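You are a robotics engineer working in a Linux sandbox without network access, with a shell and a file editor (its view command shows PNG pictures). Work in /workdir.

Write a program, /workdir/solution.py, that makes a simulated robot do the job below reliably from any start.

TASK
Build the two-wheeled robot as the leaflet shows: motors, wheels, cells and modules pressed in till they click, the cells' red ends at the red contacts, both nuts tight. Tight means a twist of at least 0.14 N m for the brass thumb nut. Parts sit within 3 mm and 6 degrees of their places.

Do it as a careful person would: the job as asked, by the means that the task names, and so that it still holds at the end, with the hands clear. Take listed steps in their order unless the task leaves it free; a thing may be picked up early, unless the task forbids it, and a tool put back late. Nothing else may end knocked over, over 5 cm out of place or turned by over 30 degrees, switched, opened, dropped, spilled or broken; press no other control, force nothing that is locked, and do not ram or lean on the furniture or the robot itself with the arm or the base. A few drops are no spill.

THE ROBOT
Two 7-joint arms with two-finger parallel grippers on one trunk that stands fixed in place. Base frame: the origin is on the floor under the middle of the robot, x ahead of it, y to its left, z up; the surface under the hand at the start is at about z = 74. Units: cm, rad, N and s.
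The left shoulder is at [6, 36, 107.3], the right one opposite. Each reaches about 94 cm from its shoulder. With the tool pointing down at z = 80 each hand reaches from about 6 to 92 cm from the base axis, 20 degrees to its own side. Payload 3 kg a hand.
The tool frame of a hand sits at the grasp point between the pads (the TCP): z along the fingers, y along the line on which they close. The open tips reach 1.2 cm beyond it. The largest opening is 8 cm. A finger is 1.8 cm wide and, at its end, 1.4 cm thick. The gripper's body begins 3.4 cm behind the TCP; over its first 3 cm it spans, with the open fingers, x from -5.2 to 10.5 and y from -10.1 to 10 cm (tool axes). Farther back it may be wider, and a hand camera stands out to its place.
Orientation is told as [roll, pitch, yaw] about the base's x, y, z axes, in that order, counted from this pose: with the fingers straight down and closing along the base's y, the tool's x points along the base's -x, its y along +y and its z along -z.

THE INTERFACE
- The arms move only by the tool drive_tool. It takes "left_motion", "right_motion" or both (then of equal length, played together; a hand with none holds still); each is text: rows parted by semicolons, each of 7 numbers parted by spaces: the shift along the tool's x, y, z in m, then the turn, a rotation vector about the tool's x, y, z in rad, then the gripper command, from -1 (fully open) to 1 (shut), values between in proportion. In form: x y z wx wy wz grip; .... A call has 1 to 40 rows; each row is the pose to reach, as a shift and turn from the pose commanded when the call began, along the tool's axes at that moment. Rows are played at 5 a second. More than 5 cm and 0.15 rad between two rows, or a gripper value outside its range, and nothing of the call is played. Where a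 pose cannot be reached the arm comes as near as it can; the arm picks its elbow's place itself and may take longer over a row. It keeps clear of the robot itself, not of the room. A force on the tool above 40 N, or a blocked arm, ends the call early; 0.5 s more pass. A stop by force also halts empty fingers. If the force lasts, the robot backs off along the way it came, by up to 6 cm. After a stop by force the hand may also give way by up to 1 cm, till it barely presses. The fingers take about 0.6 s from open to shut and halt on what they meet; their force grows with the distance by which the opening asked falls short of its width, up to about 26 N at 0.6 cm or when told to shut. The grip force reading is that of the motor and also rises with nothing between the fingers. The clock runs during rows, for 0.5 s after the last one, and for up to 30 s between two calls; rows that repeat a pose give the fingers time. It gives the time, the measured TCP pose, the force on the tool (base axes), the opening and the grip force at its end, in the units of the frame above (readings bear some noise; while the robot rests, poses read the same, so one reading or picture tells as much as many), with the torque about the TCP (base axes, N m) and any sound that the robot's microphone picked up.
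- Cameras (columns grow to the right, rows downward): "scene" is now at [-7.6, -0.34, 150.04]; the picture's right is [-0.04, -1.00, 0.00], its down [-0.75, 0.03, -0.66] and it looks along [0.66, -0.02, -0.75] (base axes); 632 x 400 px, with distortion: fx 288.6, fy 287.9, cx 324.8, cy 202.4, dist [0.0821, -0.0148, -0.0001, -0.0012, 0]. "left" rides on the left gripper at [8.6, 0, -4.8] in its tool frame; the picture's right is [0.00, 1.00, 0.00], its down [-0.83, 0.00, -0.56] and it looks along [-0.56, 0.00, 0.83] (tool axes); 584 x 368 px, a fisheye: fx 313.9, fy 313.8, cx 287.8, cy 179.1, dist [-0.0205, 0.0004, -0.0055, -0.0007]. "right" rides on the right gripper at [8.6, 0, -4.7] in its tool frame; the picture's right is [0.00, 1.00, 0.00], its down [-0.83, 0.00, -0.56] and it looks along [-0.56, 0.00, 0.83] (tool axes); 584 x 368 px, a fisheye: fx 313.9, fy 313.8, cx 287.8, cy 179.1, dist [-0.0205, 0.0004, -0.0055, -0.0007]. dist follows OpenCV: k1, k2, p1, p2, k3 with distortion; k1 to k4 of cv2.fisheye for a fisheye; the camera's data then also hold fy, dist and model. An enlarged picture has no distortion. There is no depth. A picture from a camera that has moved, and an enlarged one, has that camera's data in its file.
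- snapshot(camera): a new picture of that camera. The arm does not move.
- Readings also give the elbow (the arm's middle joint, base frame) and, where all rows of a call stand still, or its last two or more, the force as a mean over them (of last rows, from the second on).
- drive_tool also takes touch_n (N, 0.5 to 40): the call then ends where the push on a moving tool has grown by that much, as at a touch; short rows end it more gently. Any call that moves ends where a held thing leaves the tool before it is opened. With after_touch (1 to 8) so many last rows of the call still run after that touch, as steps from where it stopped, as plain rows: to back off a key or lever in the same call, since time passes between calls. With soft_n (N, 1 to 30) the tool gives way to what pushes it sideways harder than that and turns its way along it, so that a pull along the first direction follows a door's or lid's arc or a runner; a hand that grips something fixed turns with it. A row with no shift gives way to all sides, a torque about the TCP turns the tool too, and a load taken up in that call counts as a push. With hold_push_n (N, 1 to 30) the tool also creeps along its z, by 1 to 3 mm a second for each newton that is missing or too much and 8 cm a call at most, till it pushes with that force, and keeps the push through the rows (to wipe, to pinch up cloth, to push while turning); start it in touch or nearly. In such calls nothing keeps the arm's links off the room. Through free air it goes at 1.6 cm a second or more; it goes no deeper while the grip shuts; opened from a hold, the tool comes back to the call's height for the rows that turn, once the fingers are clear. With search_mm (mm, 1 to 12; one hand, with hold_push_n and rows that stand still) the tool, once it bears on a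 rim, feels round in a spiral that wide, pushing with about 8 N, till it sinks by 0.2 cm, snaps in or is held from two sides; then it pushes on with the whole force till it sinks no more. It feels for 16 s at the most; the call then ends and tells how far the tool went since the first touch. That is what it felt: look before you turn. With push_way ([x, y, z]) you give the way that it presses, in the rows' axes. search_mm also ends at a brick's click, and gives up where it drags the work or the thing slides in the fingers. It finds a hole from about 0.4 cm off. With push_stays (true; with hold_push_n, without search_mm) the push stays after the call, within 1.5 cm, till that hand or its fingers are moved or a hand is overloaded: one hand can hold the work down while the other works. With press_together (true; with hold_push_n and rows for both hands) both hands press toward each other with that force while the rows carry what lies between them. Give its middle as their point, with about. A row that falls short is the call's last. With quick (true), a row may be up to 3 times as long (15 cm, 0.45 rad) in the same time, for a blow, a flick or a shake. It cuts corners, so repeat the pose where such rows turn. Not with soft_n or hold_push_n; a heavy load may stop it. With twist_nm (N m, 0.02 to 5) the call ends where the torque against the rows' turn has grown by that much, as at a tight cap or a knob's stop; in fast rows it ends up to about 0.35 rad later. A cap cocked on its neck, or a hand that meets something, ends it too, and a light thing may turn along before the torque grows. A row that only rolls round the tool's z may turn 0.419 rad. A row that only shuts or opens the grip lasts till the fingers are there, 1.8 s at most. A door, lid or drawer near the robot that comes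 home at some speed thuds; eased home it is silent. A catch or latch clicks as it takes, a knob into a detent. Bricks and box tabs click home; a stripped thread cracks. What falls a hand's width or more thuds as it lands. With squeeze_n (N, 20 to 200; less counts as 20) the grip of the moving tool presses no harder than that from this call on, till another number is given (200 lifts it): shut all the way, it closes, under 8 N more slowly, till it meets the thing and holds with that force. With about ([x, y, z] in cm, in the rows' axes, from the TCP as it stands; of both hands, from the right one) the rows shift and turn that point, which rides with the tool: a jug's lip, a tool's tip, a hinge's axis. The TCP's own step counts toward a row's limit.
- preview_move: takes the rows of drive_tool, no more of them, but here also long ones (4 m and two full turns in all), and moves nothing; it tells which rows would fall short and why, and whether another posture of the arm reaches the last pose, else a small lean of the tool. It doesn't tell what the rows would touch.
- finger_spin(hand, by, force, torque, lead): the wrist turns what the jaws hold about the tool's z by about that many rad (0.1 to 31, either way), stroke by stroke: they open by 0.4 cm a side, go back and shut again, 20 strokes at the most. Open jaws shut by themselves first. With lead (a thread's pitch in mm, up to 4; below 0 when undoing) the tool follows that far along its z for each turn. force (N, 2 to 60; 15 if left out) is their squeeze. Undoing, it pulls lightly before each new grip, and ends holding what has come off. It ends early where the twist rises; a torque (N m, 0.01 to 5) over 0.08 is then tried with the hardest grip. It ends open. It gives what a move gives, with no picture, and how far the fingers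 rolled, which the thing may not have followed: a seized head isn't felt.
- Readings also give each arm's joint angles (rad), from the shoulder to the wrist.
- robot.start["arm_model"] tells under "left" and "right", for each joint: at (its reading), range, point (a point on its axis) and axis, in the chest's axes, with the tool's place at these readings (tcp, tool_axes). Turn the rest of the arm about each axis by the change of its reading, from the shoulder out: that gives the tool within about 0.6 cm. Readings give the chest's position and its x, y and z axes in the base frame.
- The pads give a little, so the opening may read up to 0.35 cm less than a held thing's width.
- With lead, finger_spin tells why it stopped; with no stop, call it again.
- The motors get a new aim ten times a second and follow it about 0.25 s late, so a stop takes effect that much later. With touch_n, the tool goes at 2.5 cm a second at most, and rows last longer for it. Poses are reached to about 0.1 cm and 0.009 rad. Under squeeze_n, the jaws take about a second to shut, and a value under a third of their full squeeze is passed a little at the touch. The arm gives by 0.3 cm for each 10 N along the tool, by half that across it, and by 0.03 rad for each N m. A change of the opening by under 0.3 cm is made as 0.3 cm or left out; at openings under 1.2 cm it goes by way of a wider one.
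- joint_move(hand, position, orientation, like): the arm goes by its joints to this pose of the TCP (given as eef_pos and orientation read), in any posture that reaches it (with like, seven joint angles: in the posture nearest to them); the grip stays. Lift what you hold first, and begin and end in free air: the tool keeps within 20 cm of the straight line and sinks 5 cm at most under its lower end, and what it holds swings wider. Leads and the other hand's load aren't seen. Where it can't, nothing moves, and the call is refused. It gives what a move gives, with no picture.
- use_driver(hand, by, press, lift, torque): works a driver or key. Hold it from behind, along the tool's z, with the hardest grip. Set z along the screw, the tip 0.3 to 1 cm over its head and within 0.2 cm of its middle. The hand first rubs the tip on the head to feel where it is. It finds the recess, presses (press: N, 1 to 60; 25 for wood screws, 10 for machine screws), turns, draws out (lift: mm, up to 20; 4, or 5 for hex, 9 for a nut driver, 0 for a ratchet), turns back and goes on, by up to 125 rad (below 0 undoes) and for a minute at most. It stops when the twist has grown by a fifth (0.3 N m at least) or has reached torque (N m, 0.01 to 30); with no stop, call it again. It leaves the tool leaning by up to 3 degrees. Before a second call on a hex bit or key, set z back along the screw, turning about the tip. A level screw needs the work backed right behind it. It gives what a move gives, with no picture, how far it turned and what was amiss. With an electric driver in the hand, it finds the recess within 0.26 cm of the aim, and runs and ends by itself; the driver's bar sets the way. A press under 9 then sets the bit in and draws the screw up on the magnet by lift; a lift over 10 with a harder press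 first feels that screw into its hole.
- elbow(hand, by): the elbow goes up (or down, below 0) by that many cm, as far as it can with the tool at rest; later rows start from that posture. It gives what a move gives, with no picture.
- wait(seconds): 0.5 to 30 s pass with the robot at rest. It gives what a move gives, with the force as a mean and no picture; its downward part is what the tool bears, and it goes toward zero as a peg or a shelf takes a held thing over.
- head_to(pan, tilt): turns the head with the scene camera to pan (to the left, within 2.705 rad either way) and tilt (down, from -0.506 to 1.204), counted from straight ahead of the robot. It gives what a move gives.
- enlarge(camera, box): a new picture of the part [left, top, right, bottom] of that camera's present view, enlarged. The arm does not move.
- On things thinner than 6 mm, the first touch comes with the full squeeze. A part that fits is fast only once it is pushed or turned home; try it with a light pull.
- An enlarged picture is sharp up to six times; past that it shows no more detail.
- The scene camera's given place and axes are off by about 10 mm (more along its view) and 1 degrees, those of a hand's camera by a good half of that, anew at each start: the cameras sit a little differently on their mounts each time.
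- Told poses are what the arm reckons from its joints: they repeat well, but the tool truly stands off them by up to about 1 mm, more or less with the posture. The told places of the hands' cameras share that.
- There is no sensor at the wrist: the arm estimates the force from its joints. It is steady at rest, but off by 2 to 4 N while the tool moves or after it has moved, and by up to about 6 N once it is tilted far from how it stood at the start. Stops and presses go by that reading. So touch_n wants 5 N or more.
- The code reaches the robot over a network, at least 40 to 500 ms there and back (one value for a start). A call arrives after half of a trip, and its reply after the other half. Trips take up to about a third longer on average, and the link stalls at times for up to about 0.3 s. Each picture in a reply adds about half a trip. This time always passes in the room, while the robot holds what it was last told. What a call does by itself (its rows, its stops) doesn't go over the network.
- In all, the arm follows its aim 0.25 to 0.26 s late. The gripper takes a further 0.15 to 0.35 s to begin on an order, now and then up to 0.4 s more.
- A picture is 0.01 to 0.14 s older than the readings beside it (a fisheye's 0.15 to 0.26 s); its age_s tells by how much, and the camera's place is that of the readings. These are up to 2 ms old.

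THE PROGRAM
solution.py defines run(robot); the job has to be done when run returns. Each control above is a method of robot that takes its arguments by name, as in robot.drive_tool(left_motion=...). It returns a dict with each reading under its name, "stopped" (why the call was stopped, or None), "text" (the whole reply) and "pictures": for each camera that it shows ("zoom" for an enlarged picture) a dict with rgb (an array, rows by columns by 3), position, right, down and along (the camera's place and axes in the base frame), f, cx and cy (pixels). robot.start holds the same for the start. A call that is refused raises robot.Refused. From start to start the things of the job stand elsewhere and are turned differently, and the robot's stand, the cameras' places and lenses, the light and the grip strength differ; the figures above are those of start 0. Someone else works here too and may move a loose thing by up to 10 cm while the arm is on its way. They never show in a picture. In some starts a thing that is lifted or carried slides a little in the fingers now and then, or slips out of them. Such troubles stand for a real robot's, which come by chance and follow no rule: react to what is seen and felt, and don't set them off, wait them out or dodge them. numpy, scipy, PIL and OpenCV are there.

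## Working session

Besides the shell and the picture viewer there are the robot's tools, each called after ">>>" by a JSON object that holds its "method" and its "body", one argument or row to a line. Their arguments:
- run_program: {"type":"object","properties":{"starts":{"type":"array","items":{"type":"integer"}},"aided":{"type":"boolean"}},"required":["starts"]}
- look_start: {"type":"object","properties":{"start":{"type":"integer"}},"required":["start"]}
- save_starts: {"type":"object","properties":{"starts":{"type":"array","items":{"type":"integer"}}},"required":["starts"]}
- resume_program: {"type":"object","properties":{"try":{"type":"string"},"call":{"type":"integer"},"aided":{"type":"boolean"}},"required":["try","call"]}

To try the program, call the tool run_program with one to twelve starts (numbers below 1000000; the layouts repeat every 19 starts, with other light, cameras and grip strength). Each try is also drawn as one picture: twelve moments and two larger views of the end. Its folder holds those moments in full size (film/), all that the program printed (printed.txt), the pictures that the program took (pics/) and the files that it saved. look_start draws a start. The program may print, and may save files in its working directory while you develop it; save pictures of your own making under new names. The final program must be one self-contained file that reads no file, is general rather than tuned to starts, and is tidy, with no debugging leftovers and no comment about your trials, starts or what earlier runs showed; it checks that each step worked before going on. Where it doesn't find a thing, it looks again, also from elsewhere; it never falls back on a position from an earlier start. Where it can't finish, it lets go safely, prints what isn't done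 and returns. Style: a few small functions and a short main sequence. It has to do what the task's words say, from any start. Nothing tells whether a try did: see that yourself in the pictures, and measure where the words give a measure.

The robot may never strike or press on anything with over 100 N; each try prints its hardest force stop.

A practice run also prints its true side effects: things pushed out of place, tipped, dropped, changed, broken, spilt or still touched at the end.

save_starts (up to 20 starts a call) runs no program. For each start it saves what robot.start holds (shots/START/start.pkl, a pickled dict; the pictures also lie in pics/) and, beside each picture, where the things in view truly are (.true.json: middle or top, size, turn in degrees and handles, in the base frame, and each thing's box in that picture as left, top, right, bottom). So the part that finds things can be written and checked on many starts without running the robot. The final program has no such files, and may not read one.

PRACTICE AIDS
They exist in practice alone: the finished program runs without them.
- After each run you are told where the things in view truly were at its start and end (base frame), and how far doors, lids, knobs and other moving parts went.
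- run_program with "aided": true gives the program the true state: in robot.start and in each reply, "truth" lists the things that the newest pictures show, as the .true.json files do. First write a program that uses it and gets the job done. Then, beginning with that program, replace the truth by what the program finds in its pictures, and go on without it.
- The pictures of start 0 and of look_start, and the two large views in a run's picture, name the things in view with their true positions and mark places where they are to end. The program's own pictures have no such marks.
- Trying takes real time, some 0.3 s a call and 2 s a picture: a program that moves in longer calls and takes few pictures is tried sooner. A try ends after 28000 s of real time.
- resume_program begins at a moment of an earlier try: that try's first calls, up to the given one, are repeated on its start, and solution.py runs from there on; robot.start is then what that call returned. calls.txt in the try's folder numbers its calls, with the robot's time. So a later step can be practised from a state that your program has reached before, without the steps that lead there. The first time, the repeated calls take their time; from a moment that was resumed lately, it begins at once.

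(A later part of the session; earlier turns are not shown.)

```bash
cd /workdir; sed -n '/STEP 0/,$p' runs/022_start7/log.txt | grep -v "touch_n" | cut -c1-170 | head -40; echo; sed -n '/STEP 3/,/\[234 /p' runs/022_start5/log.txt | cut -c1-230
```

```text
[48 120s] STEP 0 yellow motor at call 48
[48 120s] plan yellow motor [-16.76   3.76  -1.94] right cost 0.2 direct w 1.9 gap 0.6 leans 0 0
[51 132s]   sight yellow motor [0. 0. 0. 0. 0. 0.] 0.06
[51 132s] PRINT yellow motor: it is not where it was
[56 144s]    cand yellow motor [-21.92  11.39  -1.94] up -1.00 seen 0.65 q 2.02 whole 1.00
[56 144s] plan yellow motor [-21.92  11.39  -1.94] left cost 26.7 relay w 6.5 gap 0.6 leans 0 0
[59 157s]   sight yellow motor [ 0.    0.09 -0.07  0.03  0.02 -1.15] 0.59
[67 171s]      meas yellow motor [-0.05 -0.01 -0.01  0.2  -0.02 -0.18] seen 0.56 sup 666 work [-0.01 -0.   -0.01 -0.08] 
[71 179s] plan yellow motor [-22.     1.    -1.93] left cost 26.1 relay w 6.5 gap 0.6 leans 0 0
[73 182s]   sight yellow motor [ 0.07  0.02 -0.07  0.03  0.02 -0.2 ] 0.63
[83 196s]      meas yellow motor [-0.03  0.04 -0.    0.19 -0.02 -0.12] seen 0.59 sup 629 work [-0.01 -0.01 -0.01 -0.07] 
[87 204s] plan yellow motor [-22.     1.    -1.93] left cost 26.1 relay w 6.5 gap 0.6 leans 0 0
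[89 208s]   sight yellow motor [ 0.07  0.01 -0.07  0.05  0.02  0.07] 0.63
[95 217s]      meas yellow motor [-0.01  0.02 -0.03  0.17 -0.02 -0.09] seen 0.59 sup 632 work [-0.   -0.01 -0.02 -0.07] 
[99 226s] plan yellow motor [-22.     1.    -1.93] left cost 26.1 relay w 6.5 gap 0.6 leans 0 0
[101 230s]   sight yellow motor [ 0.   -0.03 -0.08  0.04  0.02 -0.06] 0.63
[108 240s]      meas yellow motor [-0.02  0.06  0.05  0.18 -0.03 -0.09] seen 0.59 sup 632 work [-0.02 -0.02  0.01 -0.04] 
[112 249s] plan yellow motor [-22.     1.    -1.93] left cost 26.1 relay w 6.5 gap 0.6 leans 0 0
[114 253s]   sight yellow motor [ 0.02  0.07 -0.07  0.03  0.02 -0.23] 0.63
[121 264s]      meas yellow motor [-0.02  0.06 -0.01  0.18 -0.02 -0.11] seen 0.61 sup 664 work [-0.02 -0.01 -0.   -0.05] 
[125 272s] plan yellow motor [-22.     1.    -1.93] left cost 26.1 relay w 6.5 gap 0.6 leans 0 0
[127 275s]   sight yellow motor [ 0.01 -0.01 -0.06  0.04  0.02  0.03] 0.63
[137 288s]      meas yellow motor [-0.   -0.03  0.03  0.15 -0.02 -0.07] seen 0.59 sup 632 work [-0.01 -0.    0.   -0.08] 
[141 296s] plan yellow motor [-22.     1.    -1.93] left cost 26.1 relay w 6.5 gap 0.6 leans 0 0
[143 299s]   sight yellow motor [ 0.   -0.05 -0.07  0.04  0.01 -0.07] 0.63
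[150 310s]      meas yellow motor [ 0.05  0.07 -0.04  0.12 -0.02 -0.01] seen 0.59 sup 629 work [-0.01 -0.02 -0.01 -0.07] 
[154 318s] plan yellow motor [-22.     1.    -1.93] left cost 26.1 relay w 6.5 gap 0.6 leans 0 0
[156 321s]   sight yellow motor [ 0.06  0.01 -0.06  0.04  0.02  0.32] 0.63
[166 335s]      meas yellow motor [ 0.01  0.01 -0.04 -0.04 -0.01  0.07] seen 0.60 sup 679 work [-0.01  0.   -0.02 -0.07] 
[170 343s] plan yellow motor [-22.     1.    -1.93] left cost 26.1 relay w 6.5 gap 0.6 leans 0 0
[172 346s]   sight yellow motor [-0.03 -0.07 -0.08  0.04  0.02  0.15] 0.64
[182 360s]      meas yellow motor [ 0.02  0.07  0.03  0.22 -0.02 -0.14] seen 0.59 sup 632 work [-0.02  0.    0.   -0.07] 
[186 368s] plan yellow motor [-22.     1.    -1.93] left cost 26.1 relay w 6.5 gap 0.6 leans 0 0
[188 371s]   sight yellow motor [-0.02  0.03 -0.05  0.04  0.02 -0.02] 0.63
[194 380s]      meas yellow motor [ 0.02  0.01 -0.02  0.15 -0.02 -0.07] seen 0.59 sup 641 work [-0.01 -0.01  0.02 -0.05] 
[198 388s] plan yellow motor [-22.     1.    -1.93] left cost 26.1 relay w 6.5 gap 0.6 leans 0 0
[200 391s]   sight yellow motor [ 0.02 -0.03 -0.07  0.04  0.02 -0.16] 0.64
[209 403s]      meas yellow motor [ 0.03  0.04  0.02  0.2  -0.03 -0.13] seen 0.60 sup 642 work [ 0.   -0.01  0.   -0.06] 
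[213 412s] plan yellow motor [-22.     1.    -1.93] left cost 26.1 relay w 6.5 gap 0.6 leans 0 0
[215 415s]   sight yellow motor [-0.01 -0.02 -0.08  0.04  0.02 -0.28] 0.63

[122 248s] STEP 3 wheel at call 122
[122 248s] plan wheel [ 5.03 14.91 -0.03] left cost 1.9 direct w 5.39 gap 0.6 leans 0 0
[125 258s]    alt wheel [(-180, 22.5, 0.67), (0, 21.6, 0.61)]
[125 258s]   sight wheel [ 0.07  0.04 -0.1  -0.31 -0.   -2.13] 0.67
[129 265s] PRINT wheel: the left arm finds no way
[131 270s]      meas wheel [-0.14  0.07  0.01  0.03  0.   -0.  ] seen 0.80 sup 975 work [0. 0. 0. 0.] 
[133 275s]       {'touch_n': 6} pos [33.45, 14.21, 77.36] F [0.5, 1.0, 0.9] w 5.3 |  | 
[137 283s]    alt wheel [(0, 21.6, 0.81), (180, 21.4, 0.81)]
[137 283s]    cand wheel [-28.06  15.07  -0.35] up 1.00 seen 0.81 q 1.41 whole 1.00
[137 283s] plan wheel [-28.06  15.07  -0.35] left cost 4.0 direct w 5.39 gap 0.6 leans 0 0
[139 290s]    alt wheel [(0, 29.9, 0.73), (180, 31.3, 0.71)]
[139 290s]   sight wheel [   0.05    0.08   -0.1     0.      0.08 -178.9 ] 0.73
[139 290s] plan wheel [-28.01  15.15  -0.45] right cost 3.1 direct w 5.39 gap 0.6 leans 0 0
[142 302s]    alt wheel [(180, 36.7, 0.73), (0, 36.2, 0.71)]
[142 302s]   sight wheel [-0.05 -0.03 -0.    0.39  0.01 -0.14] 0.73
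[146 309s] PRINT wheel: the right arm finds no way
[148 311s]      meas wheel [ 0.07 -0.04  0.02  0.01  0.   -0.01] seen 0.76 sup 885 work [0. 0. 0. 0.] 
[150 315s]       {'touch_n': 6} pos [33.5, 14.33, 77.28] F [-0.6, -1.1, -2.4] w 5.28 |  | 
[155 328s]    alt wheel [(-1, 20.3, 0.8), (180, 20.3, 0.8)]
[155 328s]    cand wheel [-27.93  14.98  -0.35] up 1.00 seen 0.80 q 1.33 whole 1.00
[155 328s] plan wheel [-27.93  14.98  -0.35] left cost 3.9 direct w 5.39 gap 0.6 leans 0 0
[157 335s]    alt wheel [(0, 29.6, 0.73), (180, 30.3, 0.71)]
[157 335s]   sight wheel [   0.04    0.03   -0.11    0.02    0.73 -178.74] 0.73
[157 335s] plan wheel [-27.89  15.02  -0.46] left cost 3.7 direct w 5.39 gap 0.6 leans 0 0
[160 343s]    alt wheel [(180, 36.4, 0.75), (0, 35.5, 0.73)]
[160 343s]   sight wheel [-0.04 -0.1  -0.03 -0.45  0.   -0.14] 0.75
[168 357s]      meas wheel [-0.1   0.08  0.1   0.01  0.   -0.  ] seen 0.60 sup 679 work [ 0.05  0.06  0.02 -0.03] 
[170 361s]       {} pos [57.8, 6.2, 80.16] F [1.0, 1.7, 1.4] w 5.3 | stopped in row 1 (left hand): the force on the tool passed its limit at 52 N (the readings are from after the stop); the commanded pose is now the measured one |
[171 361s]      meas wheel [-0.11  0.02  0.05  3.39  0.03 -0.12] seen 0.63 sup 727 work [ 0.09  0.21  0.03 -0.09] SLID
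[173 365s]       {} pos [57.84, 6.29, 79.84] F [-0.7, 2.0, 3.8] w 5.3 | stopped in row 1 (left hand): the force on the tool passed its limit at 50 N (the readings are from after the stop); the commanded pose is now the measured on
[174 365s]      meas wheel [ 0.1  -0.01  0.22  0.03  0.   -0.01] seen 0.60 sup 669 work [ 0.01  0.06 -0.02 -0.23] 
[176 370s]       {} pos [57.83, 6.25, 79.58] F [-0.2, 0.9, 0.9] w 5.3 | stopped in row 1 (left hand): the force on the tool passed its limit at 53 N (the readings are from after the stop); the commanded pose is now the measured on
[177 370s]      meas wheel [ 0.08  0.05  0.36  0.07  0.   -0.01] seen 0.60 sup 638 work [-0.06  0.22 -0.31 -0.15] SLID
[179 375s]       {} pos [57.83, 6.31, 79.58] F [-0.6, 0.7, 3.8] w 5.3 | stopped in row 1 (left hand): the force on the tool passed its limit at 49 N (the readings are from after the stop); the commanded pose is now the measured on
[180 375s]      meas wheel [-0.07 -0.04 -0.07  0.08 -0.   -0.01] seen 0.60 sup 636 work [ 0.01  0.03  0.04 -0.17] 
[180 375s] PRINT wheel: it could not be lined up
[182 383s]      meas wheel [-0.03  0.02  0.01  0.09  0.    0.  ] seen 0.76 sup 924 work [0. 0. 0. 0.] 
[184 388s]       {'touch_n': 6} pos [33.42, 14.2, 76.81] F [0.7, 1.6, 0.9] w 5.28 |  | 
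[188 395s]    cand nut [17.05 17.56 -2.25] up 1.00 seen 0.72 q 3.22 whole 1.00
[188 395s]    alt buzzer [(126, 3.6, 0.66), (-173, 3.4, 0.53), (-141, 3.5, 0.54), (-111, 3.4, 0.54)]
[188 395s]    cand buzzer [14.62 -6.29 -2.13] up 1.00 seen 0.66 q 1.48 whole 0.94
[188 395s]    cand spacer [-3.54  7.89 -1.63] up 1.00 seen 0.66 q 0.40 whole 1.00
[190 400s]    cand nut [17.63 31.41 -2.25] up 1.00 seen 0.78 q 3.46 whole 1.00
[192 403s]    cand cell [-20.49  31.02  -2.13] up 1.00 seen 0.79 q 2.44 whole 1.00
[194 407s]    cand cell [-14.86   6.46  -2.13] up 1.00 seen 0.81 q 2.40 whole 1.00
[194 407s]    cand sensor [-20.03  -3.75  -2.33] up 0.00 seen 0.70 q 3.18 whole 0.97
[194 407s]    alt wheel [(8, 18.0, 0.57), (179, 14.7, 0.6), (8, 18.1, 0.57)]
[194 407s]    cand wheel [-28.04  14.76  -0.35] up 1.00 seen 0.57 q 1.19 whole 1.00
[197 416s]    cand controller [-22.97 -17.85  -2.4 ] up 1.00 seen 0.82 q 2.80 whole 1.00
[197 416s]    cand screen [ -9.91 -21.71  -2.43] up 1.00 seen 0.77 q 3.41 whole 1.00
[197 416s]    alt controller [(157, 3.8, 0.27), (168, 4.2, 0.29)]
[197 416s]    alt driver [(-15, 3.0, 0.58), (-84, 2.3, 0.42), (89, 2.9, 0.46), (178, 3.5, 0.54)]
[197 416s]    cand driver [-15.86 -28.63  -2.05] up 1.00 seen 0.54 q 0.97 whole 0.59
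[197 416s]    cand spacer [-16.01 -27.3   -1.63] up 1.00 seen 0.33 q 0.56 whole 0.31
[199 421s]    cand driver [-15.86 -28.55  -2.06] up 1.00 seen 0.63 q 2.02 whole 1.00
[201 424s]    cand deck [  9.21 -24.07  -1.44] up 1.00 seen 0.60 q 3.43 whole 1.00
[203 428s]    cand spacer [ 17.17 -12.47  -1.63] up 1.00 seen 0.77 q 1.78 whole 1.00
[203 428s] plan wheel [-28.04  14.76  -0.35] right cost 3.6 direct w 5.39 gap 0.6 leans 0 0
[204 433s]       {} pos [38.71, 9.52, 99.09] F [0.3, -2.0, -3.0] w 6.59 |  | right hand out of reach, approached as far as the arm can: row 12 (row 12: the arm would meet the other arm; short by 0.9 cm and 0.035 rad)
[204 433s] PRINT wheel: the right arm was held up
[206 435s]       {} pos [38.71, 9.57, 100.18] F [0.3, -1.1, -3.0] w 7.18 |  | right hand out of reach, approached as far as the arm can: row 2 (row 2: the arm would meet the other arm; short by 0.4 cm and 0.0 rad)
[209 443s]    alt wheel [(0, 21.7, 0.8), (180, 21.7, 0.81)]
[209 443s]    cand wheel [-28.04  15.04  -0.36] up 1.00 seen 0.81 q 1.42 whole 1.00
[209 443s] plan wheel [-28.04  15.04  -0.36] left cost 4.9 direct w 5.39 gap 0.6 leans 10 10
[211 450s]    alt wheel [(180, 42.1, 0.79), (0, 41.3, 0.73)]
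[211 450s]   sight wheel [-0.02 -0.04 -0.07 -0.23 -0.    0.1 ] 0.8
[221 465s]      meas wheel [-0.17  0.03  0.06  0.03 -0.    0.01] seen 0.66 sup 759 work [ 0.04 -0.    0.01 -0.06] 
[223 470s]       {} pos [57.63, 6.32, 80.32] F [1.3, 1.9, 1.4] w 5.3 | stopped in row 1 (left hand): the force on the tool passed its limit at 54 N (the readings are from after the stop); the commanded pose is now the measured one
[224 470s]      meas wheel [-0.07 -0.08 -0.04  3.59 -0.11 -0.03] seen 0.67 sup 784 work [ 0.06 -0.04 -0.05  0.09] SLID
[226 476s]       {} pos [57.81, 6.38, 80.15] F [0.5, 0.9, 4.5] w 5.3 | stopped in row 1 (left hand): the force on the tool passed its limit at 49 N (the readings are from after the stop); the commanded pose is now the measured one
[227 476s]      meas wheel [ 0.08  0.08  0.13  0.08 -0.   -0.02] seen 0.66 sup 822 work [ 0.03 -0.05 -0.01 -0.17] 
[229 481s]       {} pos [57.76, 6.34, 80.07] F [-0.4, 0.4, 3.6] w 5.3 | stopped in row 1 (left hand): the force on the tool passed its limit at 58 N (the readings are from after the stop); the commanded pose is now the measured on
[230 481s]      meas wheel [ 0.01  0.05  0.06  0.11 -0.   -0.02] seen 0.61 sup 721 work [-0.2   0.09  0.01  0.14] 
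[232 486s]       {} pos [57.75, 6.45, 80.07] F [1.9, 1.5, 3.0] w 5.3 | stopped in row 1 (left hand): the force on the tool passed its limit at 53 N (the readings are from after the stop); the commanded pose is now the measured one
[233 486s]      meas wheel [ 0.01  0.    0.01  0.11 -0.   -0.02] seen 0.63 sup 734 work [ 0.06  0.09  0.04 -0.1 ] 
[233 486s] PRINT wheel: it could not be lined up
[235 494s]      meas wheel [-0.05 -0.04  0.05  0.1   0.    0.01] seen 0.74 sup 965 work [0. 0. 0. 0.] 
[237 498s]       {'touch_n': 6} pos [33.42, 14.39, 77.3] F [1.2, 1.0, 2.1] w 5.28 |  | 
[241 506s]    alt wheel [(0, 21.0, 0.81), (180, 20.9, 0.81)]
[241 506s]    cand wheel [-28.08  15.01  -0.35] up 1.00 seen 0.81 q 1.37 whole 1.00
[241 506s] plan wheel [-28.08  15.01  -0.35] left cost 6.2 direct w 5.39 gap 0.6 leans 0 0
[243 515s]    alt wheel [(0, 29.7, 0.73), (-180, 30.4, 0.71)]
[243 515s]   sight wheel [   0.06    0.07   -0.11    0.01    0.78 -178.71] 0.76
[243 515s] plan wheel [-28.02  15.08  -0.45] right cost 5.2 direct w 5.39 gap 0.6 leans 10 10
[246 529s]    alt wheel [(180, 35.0, 0.73), (0, 35.2, 0.65)]
[246 529s]   sight wheel [-0.07 -0.04 -0.    0.36  0.   -0.31] 0.73
[252 538s] PRINT wheel: the right arm finds no way
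[254 540s]      meas wheel [ 0.1  -0.01  0.03  0.   -0.    0.  ] seen 0.74 sup 795 work [0. 0. 0. 0.] 
[256 544s]       {'touch_n': 6} pos [33.46, 14.43, 77.5] F [-0.4, -1.8, -1.2] w 5.3 |  | 
[261 556s]    cand nut [17.06 17.58 -2.25] up 1.00 seen 0.73 q 3.17 whole 1.00
[261 556s]    alt buzzer [(124, 4.0, 0.68), (134, 4.0, 0.67), (67, 3.8, 0.53), (37, 3.8, 0.59)]
[261 556s]    cand buzzer [14.64 -6.25 -2.13] up 1.00 seen 0.68 q 1.66 whole 0.97
[263 561s]    cand nut [17.67 31.45 -2.25] up 1.00 seen 0.78 q 3.44 whole 1.00
[265 564s]    cand cell [-20.49  31.01  -2.13] up 1.00 seen 0.80 q 2.43 whole 1.00
[267 568s]    cand cell [-14.9    6.48  -2.12] up 1.00 seen 0.80 q 2.36 whole 1.00
[267 568s]    alt wheel [(8, 19.6, 0.58), (-173, 20.0, 0.55), (0, 24.0, 0.78)]
[267 568s]    cand wheel [-28.12  14.95  -0.36] up 1.00 seen 0.78 q 1.57 whole 1.00
[267 568s]    cand sensor [-20.05  -3.74  -2.33] up 0.00 seen 0.72 q 3.20 whole 0.98
[270 578s]    cand controller [-23.06 -17.77  -2.4 ] up 1.00 seen 0.81 q 2.80 whole 1.00
[270 578s]    cand screen [ -9.98 -21.62  -2.43] up 1.00 seen 0.78 q 3.28 whole 1.00
[270 578s]    alt controller [(167, 3.9, 0.27), (158, 3.8, 0.25)]
[270 578s]    alt driver [(-16, 2.9, 0.57), (-91, 2.0, 0.36), (88, 1.9, 0.47)]
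[270 578s]    cand driver [-15.97 -28.83  -2.06] up 1.00 seen 0.57 q 0.80 whole 0.43
[270 578s]    cand spacer [-16.05 -27.18  -1.63] up 1.00 seen 0.31 q 0.84 whole 0.40
[272 582s]    cand driver [-15.88 -28.53  -2.06] up 1.00 seen 0.61 q 2.08 whole 1.00
[274 586s]    cand deck [  9.21 -24.05  -1.44] up 1.00 seen 0.60 q 3.42 whole 1.00
[276 589s]    cand spacer [ 17.16 -12.44  -1.63] up 1.00 seen 0.78 q 1.72 whole 1.00
[278 592s]    cand spacer [-3.51  8.09 -1.63] up 1.00 seen 0.81 q 1.99 whole 1.00
[278 592s] plan wheel [-28.12  14.95  -0.36] right cost 5.7 direct w 5.39 gap 0.6 leans 10 10
[280 600s]    alt wheel [(179, 35.4, 0.72), (-1, 35.0, 0.67)]
[280 600s]   sight wheel [ 0.    0.08 -0.09  0.59 -0.   -0.26] 0.72
[286 611s]      meas wheel [ 0.08 -0.02  0.07  0.01 -0.   -0.04] seen 0.65 sup 684 work [0.01 0.03 0.01 0.05] 
[287 615s]       {} pos [57.62, 6.46, 80.24] F [0.2, -2.6, -1.3] w 5.3 | stopped in row 1 (right hand): the force on the tool passed its limit at 40 N (the readings are from after the stop); the commanded pose is now the measured 
[288 615s]      meas wheel [-0.    0.02  0.    0.04 -0.   -0.02] seen 0.66 sup 665 work [0.06 0.03 0.   0.06] 
[290 620s]       {} pos [57.78, 6.58, 80.01] F [0.6, -1.4, -1.6] w 5.3 | stopped in row 1 (right hand): the force on the tool passed its limit at 53 N (the readings are from after the stop); the commanded pose is now the measured 
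[291 620s]      meas wheel [0.02 0.05 0.28 0.01 0.   0.02] seen 0.68 sup 720 work [ 0.01  0.03 -0.22 -0.02] 
[293 624s]       {} pos [57.85, 6.61, 79.89] F [-0.1, -1.1, -1.0] w 5.3 | stopped in row 1 (right hand): the force on the tool passed its limit at 51 N (the readings are from after the stop); the commanded pose is now the measured
[294 624s]      meas wheel [-0.11  0.01  0.04  0.04  0.    0.  ] seen 0.65 sup 688 work [ 0.01  0.2  -0.01  0.03] 
[296 629s]       {} pos [57.92, 6.76, 79.82] F [1.1, -1.6, -2.2] w 5.3 | stopped in row 1 (right hand): the force on the tool passed its limit at 48 N (the readings are from after the stop); the commanded pose is now the measured 
[297 629s]      meas wheel [ 0.08 -0.11  0.09 -0.    0.    0.  ] seen 0.66 sup 715 work [ 0.05  0.04 -0.07  0.07] 
[297 629s] PRINT wheel: it could not be lined up
[299 636s]      meas wheel [-0.01  0.04  0.02  0.04  0.   -0.  ] seen 0.74 sup 804 work [0. 0. 0. 0.] 
[301 640s]       {'touch_n': 6} pos [33.54, 14.48, 77.04] F [-0.8, -1.3, -1.2] w 5.3 |  | 
[306 652s]    alt wheel [(0, 21.0, 0.8), (180, 20.9, 0.8)]
[306 652s]    cand wheel [-27.79  14.93  -0.36] up 1.00 seen 0.80 q 1.37 whole 1.00
[306 652s] plan wheel [-27.79  14.93  -0.36] left cost 5.8 direct w 5.39 gap 0.6 leans 10 10
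[308 662s]    alt wheel [(180, 42.7, 0.79), (0, 42.0, 0.73)]
[308 662s]   sight wheel [ 0.03 -0.01 -0.05 -0.22  0.01  0.03] 0.79
[313 670s] PRINT wheel: the left arm finds no way
[315 672s]      meas wheel [-0.13  0.03  0.02  0.02  0.   -0.01] seen 0.79 sup 996 work [0. 0. 0. 0.] 
[317 676s]       {'touch_n': 6} pos [33.43, 14.45, 77.6] F [0.0, 0.7, 0.0] w 5.28 |  | 
[321 684s]    alt wheel [(-1, 20.8, 0.8), (179, 20.8, 0.8)]
[321 684s]    cand wheel [-28.09  15.01  -0.35] up 1.00 seen 0.80 q 1.36 whole 1.00
[321 684s] plan wheel [-28.09  15.01  -0.35] left cost 7.2 direct w 5.39 gap 0.6 leans 0 0
[323 693s]    alt wheel [(0, 28.7, 0.73), (180, 29.3, 0.72)]
[323 693s]   sight wheel [   0.05    0.05   -0.11    0.01    0.8  -178.8 ] 0.76
[323 693s] plan wheel [-28.04  15.06  -0.46] left cost 6.9 direct w 5.39 gap 0.6 leans 1 0
[326 703s]    alt wheel [(180, 35.6, 0.75), (0, 34.5, 0.73)]
[326 703s]   sight wheel [-0.02 -0.13 -0.02 -0.44  0.01 -0.1 ] 0.75
[336 718s]      meas wheel [-0.16  0.04  0.05 -0.   -0.   -0.01] seen 0.62 sup 682 work [ 0.04  0.05  0.02 -0.04] 
[338 723s]       {} pos [57.69, 5.87, 80.01] F [-0.8, 1.6, 0.5] w 5.3 | stopped in row 1 (left hand): the force on the tool passed its limit at 50 N (the readings are from after the stop); the commanded pose is now the measured on
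[339 723s]      meas wheel [ 0.01  0.05  0.22 12.98 -0.11  0.12] seen 0.65 sup 807 work [ 0.09  0.03  0.08 -0.  ] SLID
[341 728s]       {} pos [57.87, 6.18, 80.05] F [0.4, -0.1, 4.1] w 5.3 | stopped in row 1 (left hand): the force on the tool passed its limit at 48 N (the readings are from after the stop); the commanded pose is now the measured on
[342 728s]      meas wheel [-0.06 -0.    0.01  0.03 -0.   -0.01] seen 0.69 sup 840 work [ 0.01  0.02  0.01 -0.01] 
[344 733s]       {} pos [57.96, 6.25, 80.03] F [0.5, 0.9, 3.3] w 5.3 | stopped in row 1 (left hand): the force on the tool passed its limit at 57 N (the readings are from after the stop); the commanded pose is now the measured one
[345 733s]      meas wheel [ 0.02 -0.01  0.02  0.08 -0.   -0.02] seen 0.65 sup 778 work [ 0.01  0.02  0.05 -0.17] 
[347 738s]       {} pos [57.94, 6.12, 79.78] F [1.0, 1.3, -0.3] w 5.3 | stopped in row 1 (left hand): the force on the tool passed its limit at 55 N (the readings are from after the stop); the commanded pose is now the measured on
[348 738s]      meas wheel [ 0.02 -0.04  0.08  0.1  -0.   -0.03] seen 0.63 sup 727 work [0.04 0.   0.11 0.24] 
[348 738s] PRINT wheel: it could not be lined up
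[350 746s]      meas wheel [ 0.01  0.06 -0.07  0.12  0.    0.01] seen 0.74 sup 958 work [0. 0. 0. 0.] 
[352 751s]       {'touch_n': 6} pos [33.42, 14.18, 77.26] F [-0.1, 0.6, 1.2] w 5.3 |  | 
[356 758s]    cand nut [17.05 17.53 -2.25] up 1.00 seen 0.73 q 3.19 whole 1.00
[356 758s]    alt buzzer [(126, 3.9, 0.67), (66, 3.7, 0.54), (20, 3.7, 0.57), (-145, 3.7, 0.55)]
[356 758s]    cand buzzer [14.62 -6.29 -2.13] up 1.00 seen 0.67 q 1.59 whole 0.97
[356 758s]    cand spacer [-3.45  8.59 -1.63] up 1.00 seen 0.68 q 0.41 whole 1.00
[358 763s]    cand nut [17.67 31.39 -2.25] up 1.00 seen 0.78 q 3.41 whole 1.00
[360 766s]    cand cell [-20.5   30.98  -2.13] up 1.00 seen 0.80 q 2.44 whole 1.00
[362 769s]    cand cell [-14.88   6.48  -2.12] up 1.00 seen 0.80 q 2.40 whole 1.00
[362 769s]    cand sensor [-20.02  -3.73  -2.33] up 0.00 seen 0.73 q 3.19 whole 0.97
[362 769s]    alt wheel [(8, 17.4, 0.59), (-172, 17.8, 0.6), (8, 17.5, 0.58)]
[362 769s]    cand wheel [-27.97  14.81  -0.35] up 1.00 seen 0.60 q 1.17 whole 1.00
[365 778s]    cand controller [-23.05 -17.77  -2.4 ] up 1.00 seen 0.81 q 2.79 whole 1.00
[365 778s]    cand screen [ -9.97 -21.63  -2.42] up 1.00 seen 0.74 q 3.39 whole 1.00
[365 778s]    alt driver [(-5, 4.4, 0.61), (-92, 2.1, 0.43), (175, 3.6, 0.49), (79, 2.6, 0.42)]
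[365 778s]    cand driver [-15.93 -28.55  -2.06] up 1.00 seen 0.61 q 1.21 whole 0.64
[367 783s]    cand driver [-15.87 -28.54  -2.06] up 1.00 seen 0.62 q 2.04 whole 1.00
[369 786s]    cand deck [  9.21 -24.04  -1.46] up 1.00 seen 0.60 q 3.39 whole 1.00
[371 790s]    cand spacer [ 17.17 -12.45  -1.63] up 1.00 seen 0.77 q 1.80 whole 1.00
[371 790s] plan wheel [-27.97  14.81  -0.35] right cost 6.8 direct w 5.39 gap 0.6 leans 0 0
[372 795s]       {} pos [41.32, 7.0, 99.22] F [1.1, -1.3, -2.7] w 6.59 |  | right hand out of reach, approached as far as the arm can: row 11 (row 11: the arm would meet the other arm; short by 1.5 cm and 0.07 rad)
[372 795s] PRINT wheel: the right arm was held up
[372 795s] PRINT Stopped: the wheel could not be mounted. Not done: wheel, cell, cell, spacer, spacer, deck, nut, nut, screen, driver, buzzer, sensor, controller.
[374 798s]       {} pos [41.34, 7.01, 101.77] F [-0.2, -1.2, -2.3] w 7.2 |  | right hand out of reach, approached as far as the arm can: row 4 (row 4: the arm would meet the other arm; short by 0.5 cm and 0.0 rad)
```

```bash
cd /workdir; ls; wc -l src/*; cat build.py; cat dev/d1.py; cat dev/cfg.py
```

```text
__pycache__
build.py
dev
mont.py
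pics
runs
shots
solution.py
src
src_v1
src_v2
start0
v
  316 src/a_vis.py
  150 src/b_kit.py
  185 src/c_arm.py
   42 src/d_bench.py
  188 src/e_plan.py
   68 src/f_move.py
  139 src/g_find.py
  136 src/h_survey.py
  312 src/i_steps.py
 1536 total
import sys,glob
src=''.join(open(f).read().rstrip('\n')+'\n\n\n' for f in sorted(glob.glob('/workdir/src/[a-z]_*.py'))).rstrip('\n')+'\n'
open('/workdir/dev/sol.py','w').write(src)
if len(sys.argv)>1:
    if sys.argv[1]!='final': src+='\n\n'+open(f'/workdir/dev/{sys.argv[1]}.py').read()
    open('/workdir/solution.py','w').write(src)
print(src.count('\n'),'lines')
import sys,pickle,re,time,traceback,builtins
np.set_printoptions(precision=2,suppress=True,linewidth=200)
exec(open('/workdir/dev/cfg.py').read())
LOGF=open('log.txt','w'); LOOKS=[]; R=[None]; B=[None]
def NOTE(*a): builtins.print(f'[{R[0].n} {R[0].time:.0f}s]',*a,file=LOGF,flush=True)
def print(*a): NOTE('PRINT',*a); builtins.print(f'[{R[0].n} {R[0].time:.0f}s]',*a)
def LOG(f,whole):
    if f.seen>0.3: NOTE('   cand',f.kind,carry(f.pose,SHAPES[f.kind].middle),f'up {f.pose[2,2]:.2f} seen {f.seen:.2f} q {f.score/SHAPES[f.kind].radius**2:.2f} whole {whole:.2f}')
def ALTERNATIVES(found):
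    if len(found)>1: NOTE('   alt',found[0].kind,[(round(np.degrees(yaw_of(f.pose))),round(float(f.score),1),round(float(f.seen),2)) for f in found])
def FOUND(b,f): pass
def lean(T): return round(np.degrees(np.arccos(-T[2,2].clip(-1,1))))
def PLANNED(b,p): NOTE('plan',p.part.kind,p.part.middle,p.arm.side,f'cost {p.cost:.1f}','direct' if p.direct else 'relay','w',p.grasp.width,'gap',p.gap,'leans',lean(p.pick),lean(p.put@p.grasp.pose))
class Proxy:
    def __init__(s,robot,n):
        s._r=robot; s.start=robot.start; s.Refused=robot.Refused; s.n=n; s.time=robot.start['time']; s.last=robot.start
    def __getattr__(s,name):
        if name.startswith('_'): raise AttributeError(name)
        f=getattr(s._r,name)
        def call(**kw):
            if s.n>MAXCALLS: raise SystemExit('too many calls')
            s.n+=1; r=f(**kw); s.time=r.get('time',s.time); s.last=r
            if name not in('enlarge','snapshot','head_to'):
                extra=[l for l in r['text'].split('\n') if l and not l.startswith(('left_','right_','time','chest','head','left joints','right joints','stopped','stops so far'))]
                opts={k:v for k,v in kw.items() if not k.endswith('_motion') and k not in('push_way','like')}
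                if extra or r['stopped'] or (opts and opts.get('touch_n')!=10):
                    side=kw.get('hand') or ('left' if 'left_motion' in kw else 'right')
                    NOTE(f'     {name.replace("drive_tool","")} {opts} pos',r[side+'_eef_pos'],'F',r[side+'_wrist_force'],'w',r[side+'_grip_width'],'|',re.sub(r'stopped in row (\d+) .*as much as was asked.*',r'touch\1',r['stopped'] or '')[:300],'|',' / '.join(extra)[:400])
            return r
        return call
_look=Arm.look
def look(self,point,radius):
    v=_look(self,point,radius); th=R[0].last.get('truth'); th=th.get('things') if isinstance(th,dict) else th
    LOOKS.append(dict(call=R[0].n,by=sys._getframe(1).f_code.co_name,side=self.side,T=v.T,f=v.f,c=v.centre,white=self.white.copy(),hand=self.pose,width=self.width,frame=self.frame,truth=th,leaflet=B[0].leaflet,point=np.array(point),parts=[(p.kind,p.pose,p.placed) for p in B[0].parts],load=self.load and (self.load.kind,self.hold)))
    return v
Arm.look=look
_fit=fit; NAMES={id(v):k for k,v in SHAPES.items()}; NAMES[id(CHASSIS)]='chassis'; FITS=[]
def fit(shape,guess,views,slack,reach=0.4,others=(),axes=np.eye(3),count=900):
    r=_fit(shape,guess,views,slack,reach,others,axes,count); n=NAMES.get(id(shape),'x'); T,seen=r[:2]
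    FITS.append(dict(name=n,T=T,guess=guess,seen=seen,call=R[0].n))
    return r
_measure=measure
def measure(bench,arm,part,expected,*o):
    found,shift=_measure(bench,arm,part,expected,*o); d=offset(expected,found.pose)*[1,1,1,57,57,57]
    NOTE('     meas',part.kind,d,f'seen {found.seen:.2f} sup {found.support:.0f} work',offset(HERE,shift)[[0,1,2,5]]*[1,1,1,57],'SLID' if np.linalg.norm(d[:3])>0.3 or np.linalg.norm(d[3:])>3 else ''); return found,shift
_sight=sight
def sight(bench,arm,part):
    was=part.pose
    try: _sight(bench,arm,part)
    finally: NOTE('  sight',part.kind,offset(was,part.pose)*[1,1,1,57,57,57],round(max([f['seen'] for f in FITS if f['call']==R[0].n]+[0]),2))
KEYS=('frame','mount','white','opening','home','camera','lens'); MODEL=[None]
_do_step=do_step
def do_step(bench,kind,goal):
    k=sum(p.placed for p in bench.parts)
    pickle.dump(dict(arms=[{n:getattr(a,n) for n in KEYS} for a in bench.arms],parts=[(p.kind,p.pose,p.placed) for p in bench.parts],working=bench.working and bench.working.side,leaflet=bench.leaflet,model=MODEL[0],call=R[0].n),open(f'st_{k}.pkl','wb'))
    NOTE(f'STEP {k} {kind} at call {R[0].n}')
    if k>=UNTIL: raise Halt('until')
    _do_step(bench,kind,goal)
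_Bench=Bench
def Bench(robot):
    if FROM is None: MODEL[0]=robot.start['arm_model']; B[0]=_Bench(robot); return B[0]
    S=STATE; robot.start=dict(robot.start); MODEL[0]=robot.start['arm_model']=S['model']; robot.start['pictures']={s:a['lens'] for s,a in zip(('left','right'),S['arms'])}
    b=B[0]=_Bench(robot); b.leaflet=S['leaflet']
    for a,d in zip(b.arms,S['arms']):
        a.__dict__.update(d)
        if a.side==S['working']: b.working=a
    for kind,T,pl in S['parts']: b.parts.append(Part(kind,T)); b.parts[-1].placed=pl
    return b
if FROM is not None:
    STATE=pickle.load(open(f'/workdir/runs/{FROM[0]}/st_{FROM[1]}.pkl','rb')); survey=lambda b:None
    _do=do_step; SKIP=[FROM[1]]
    def do_step(bench,kind,goal):
        if SKIP[0]: SKIP[0]-=1; return
        _do(bench,kind,goal)
_run=run
def run(robot):
    R[0]=Proxy(robot,STATE['call'] if FROM else 0)
    try: _run(R[0])
    except SystemExit: print('too many calls')
    except Exception: NOTE(traceback.format_exc()); raise
    finally: pickle.dump(dict(looks=LOOKS,fits=FITS),open('looks.pkl','wb'))
FROM=None; UNTIL=16; MAXCALLS=1000
```

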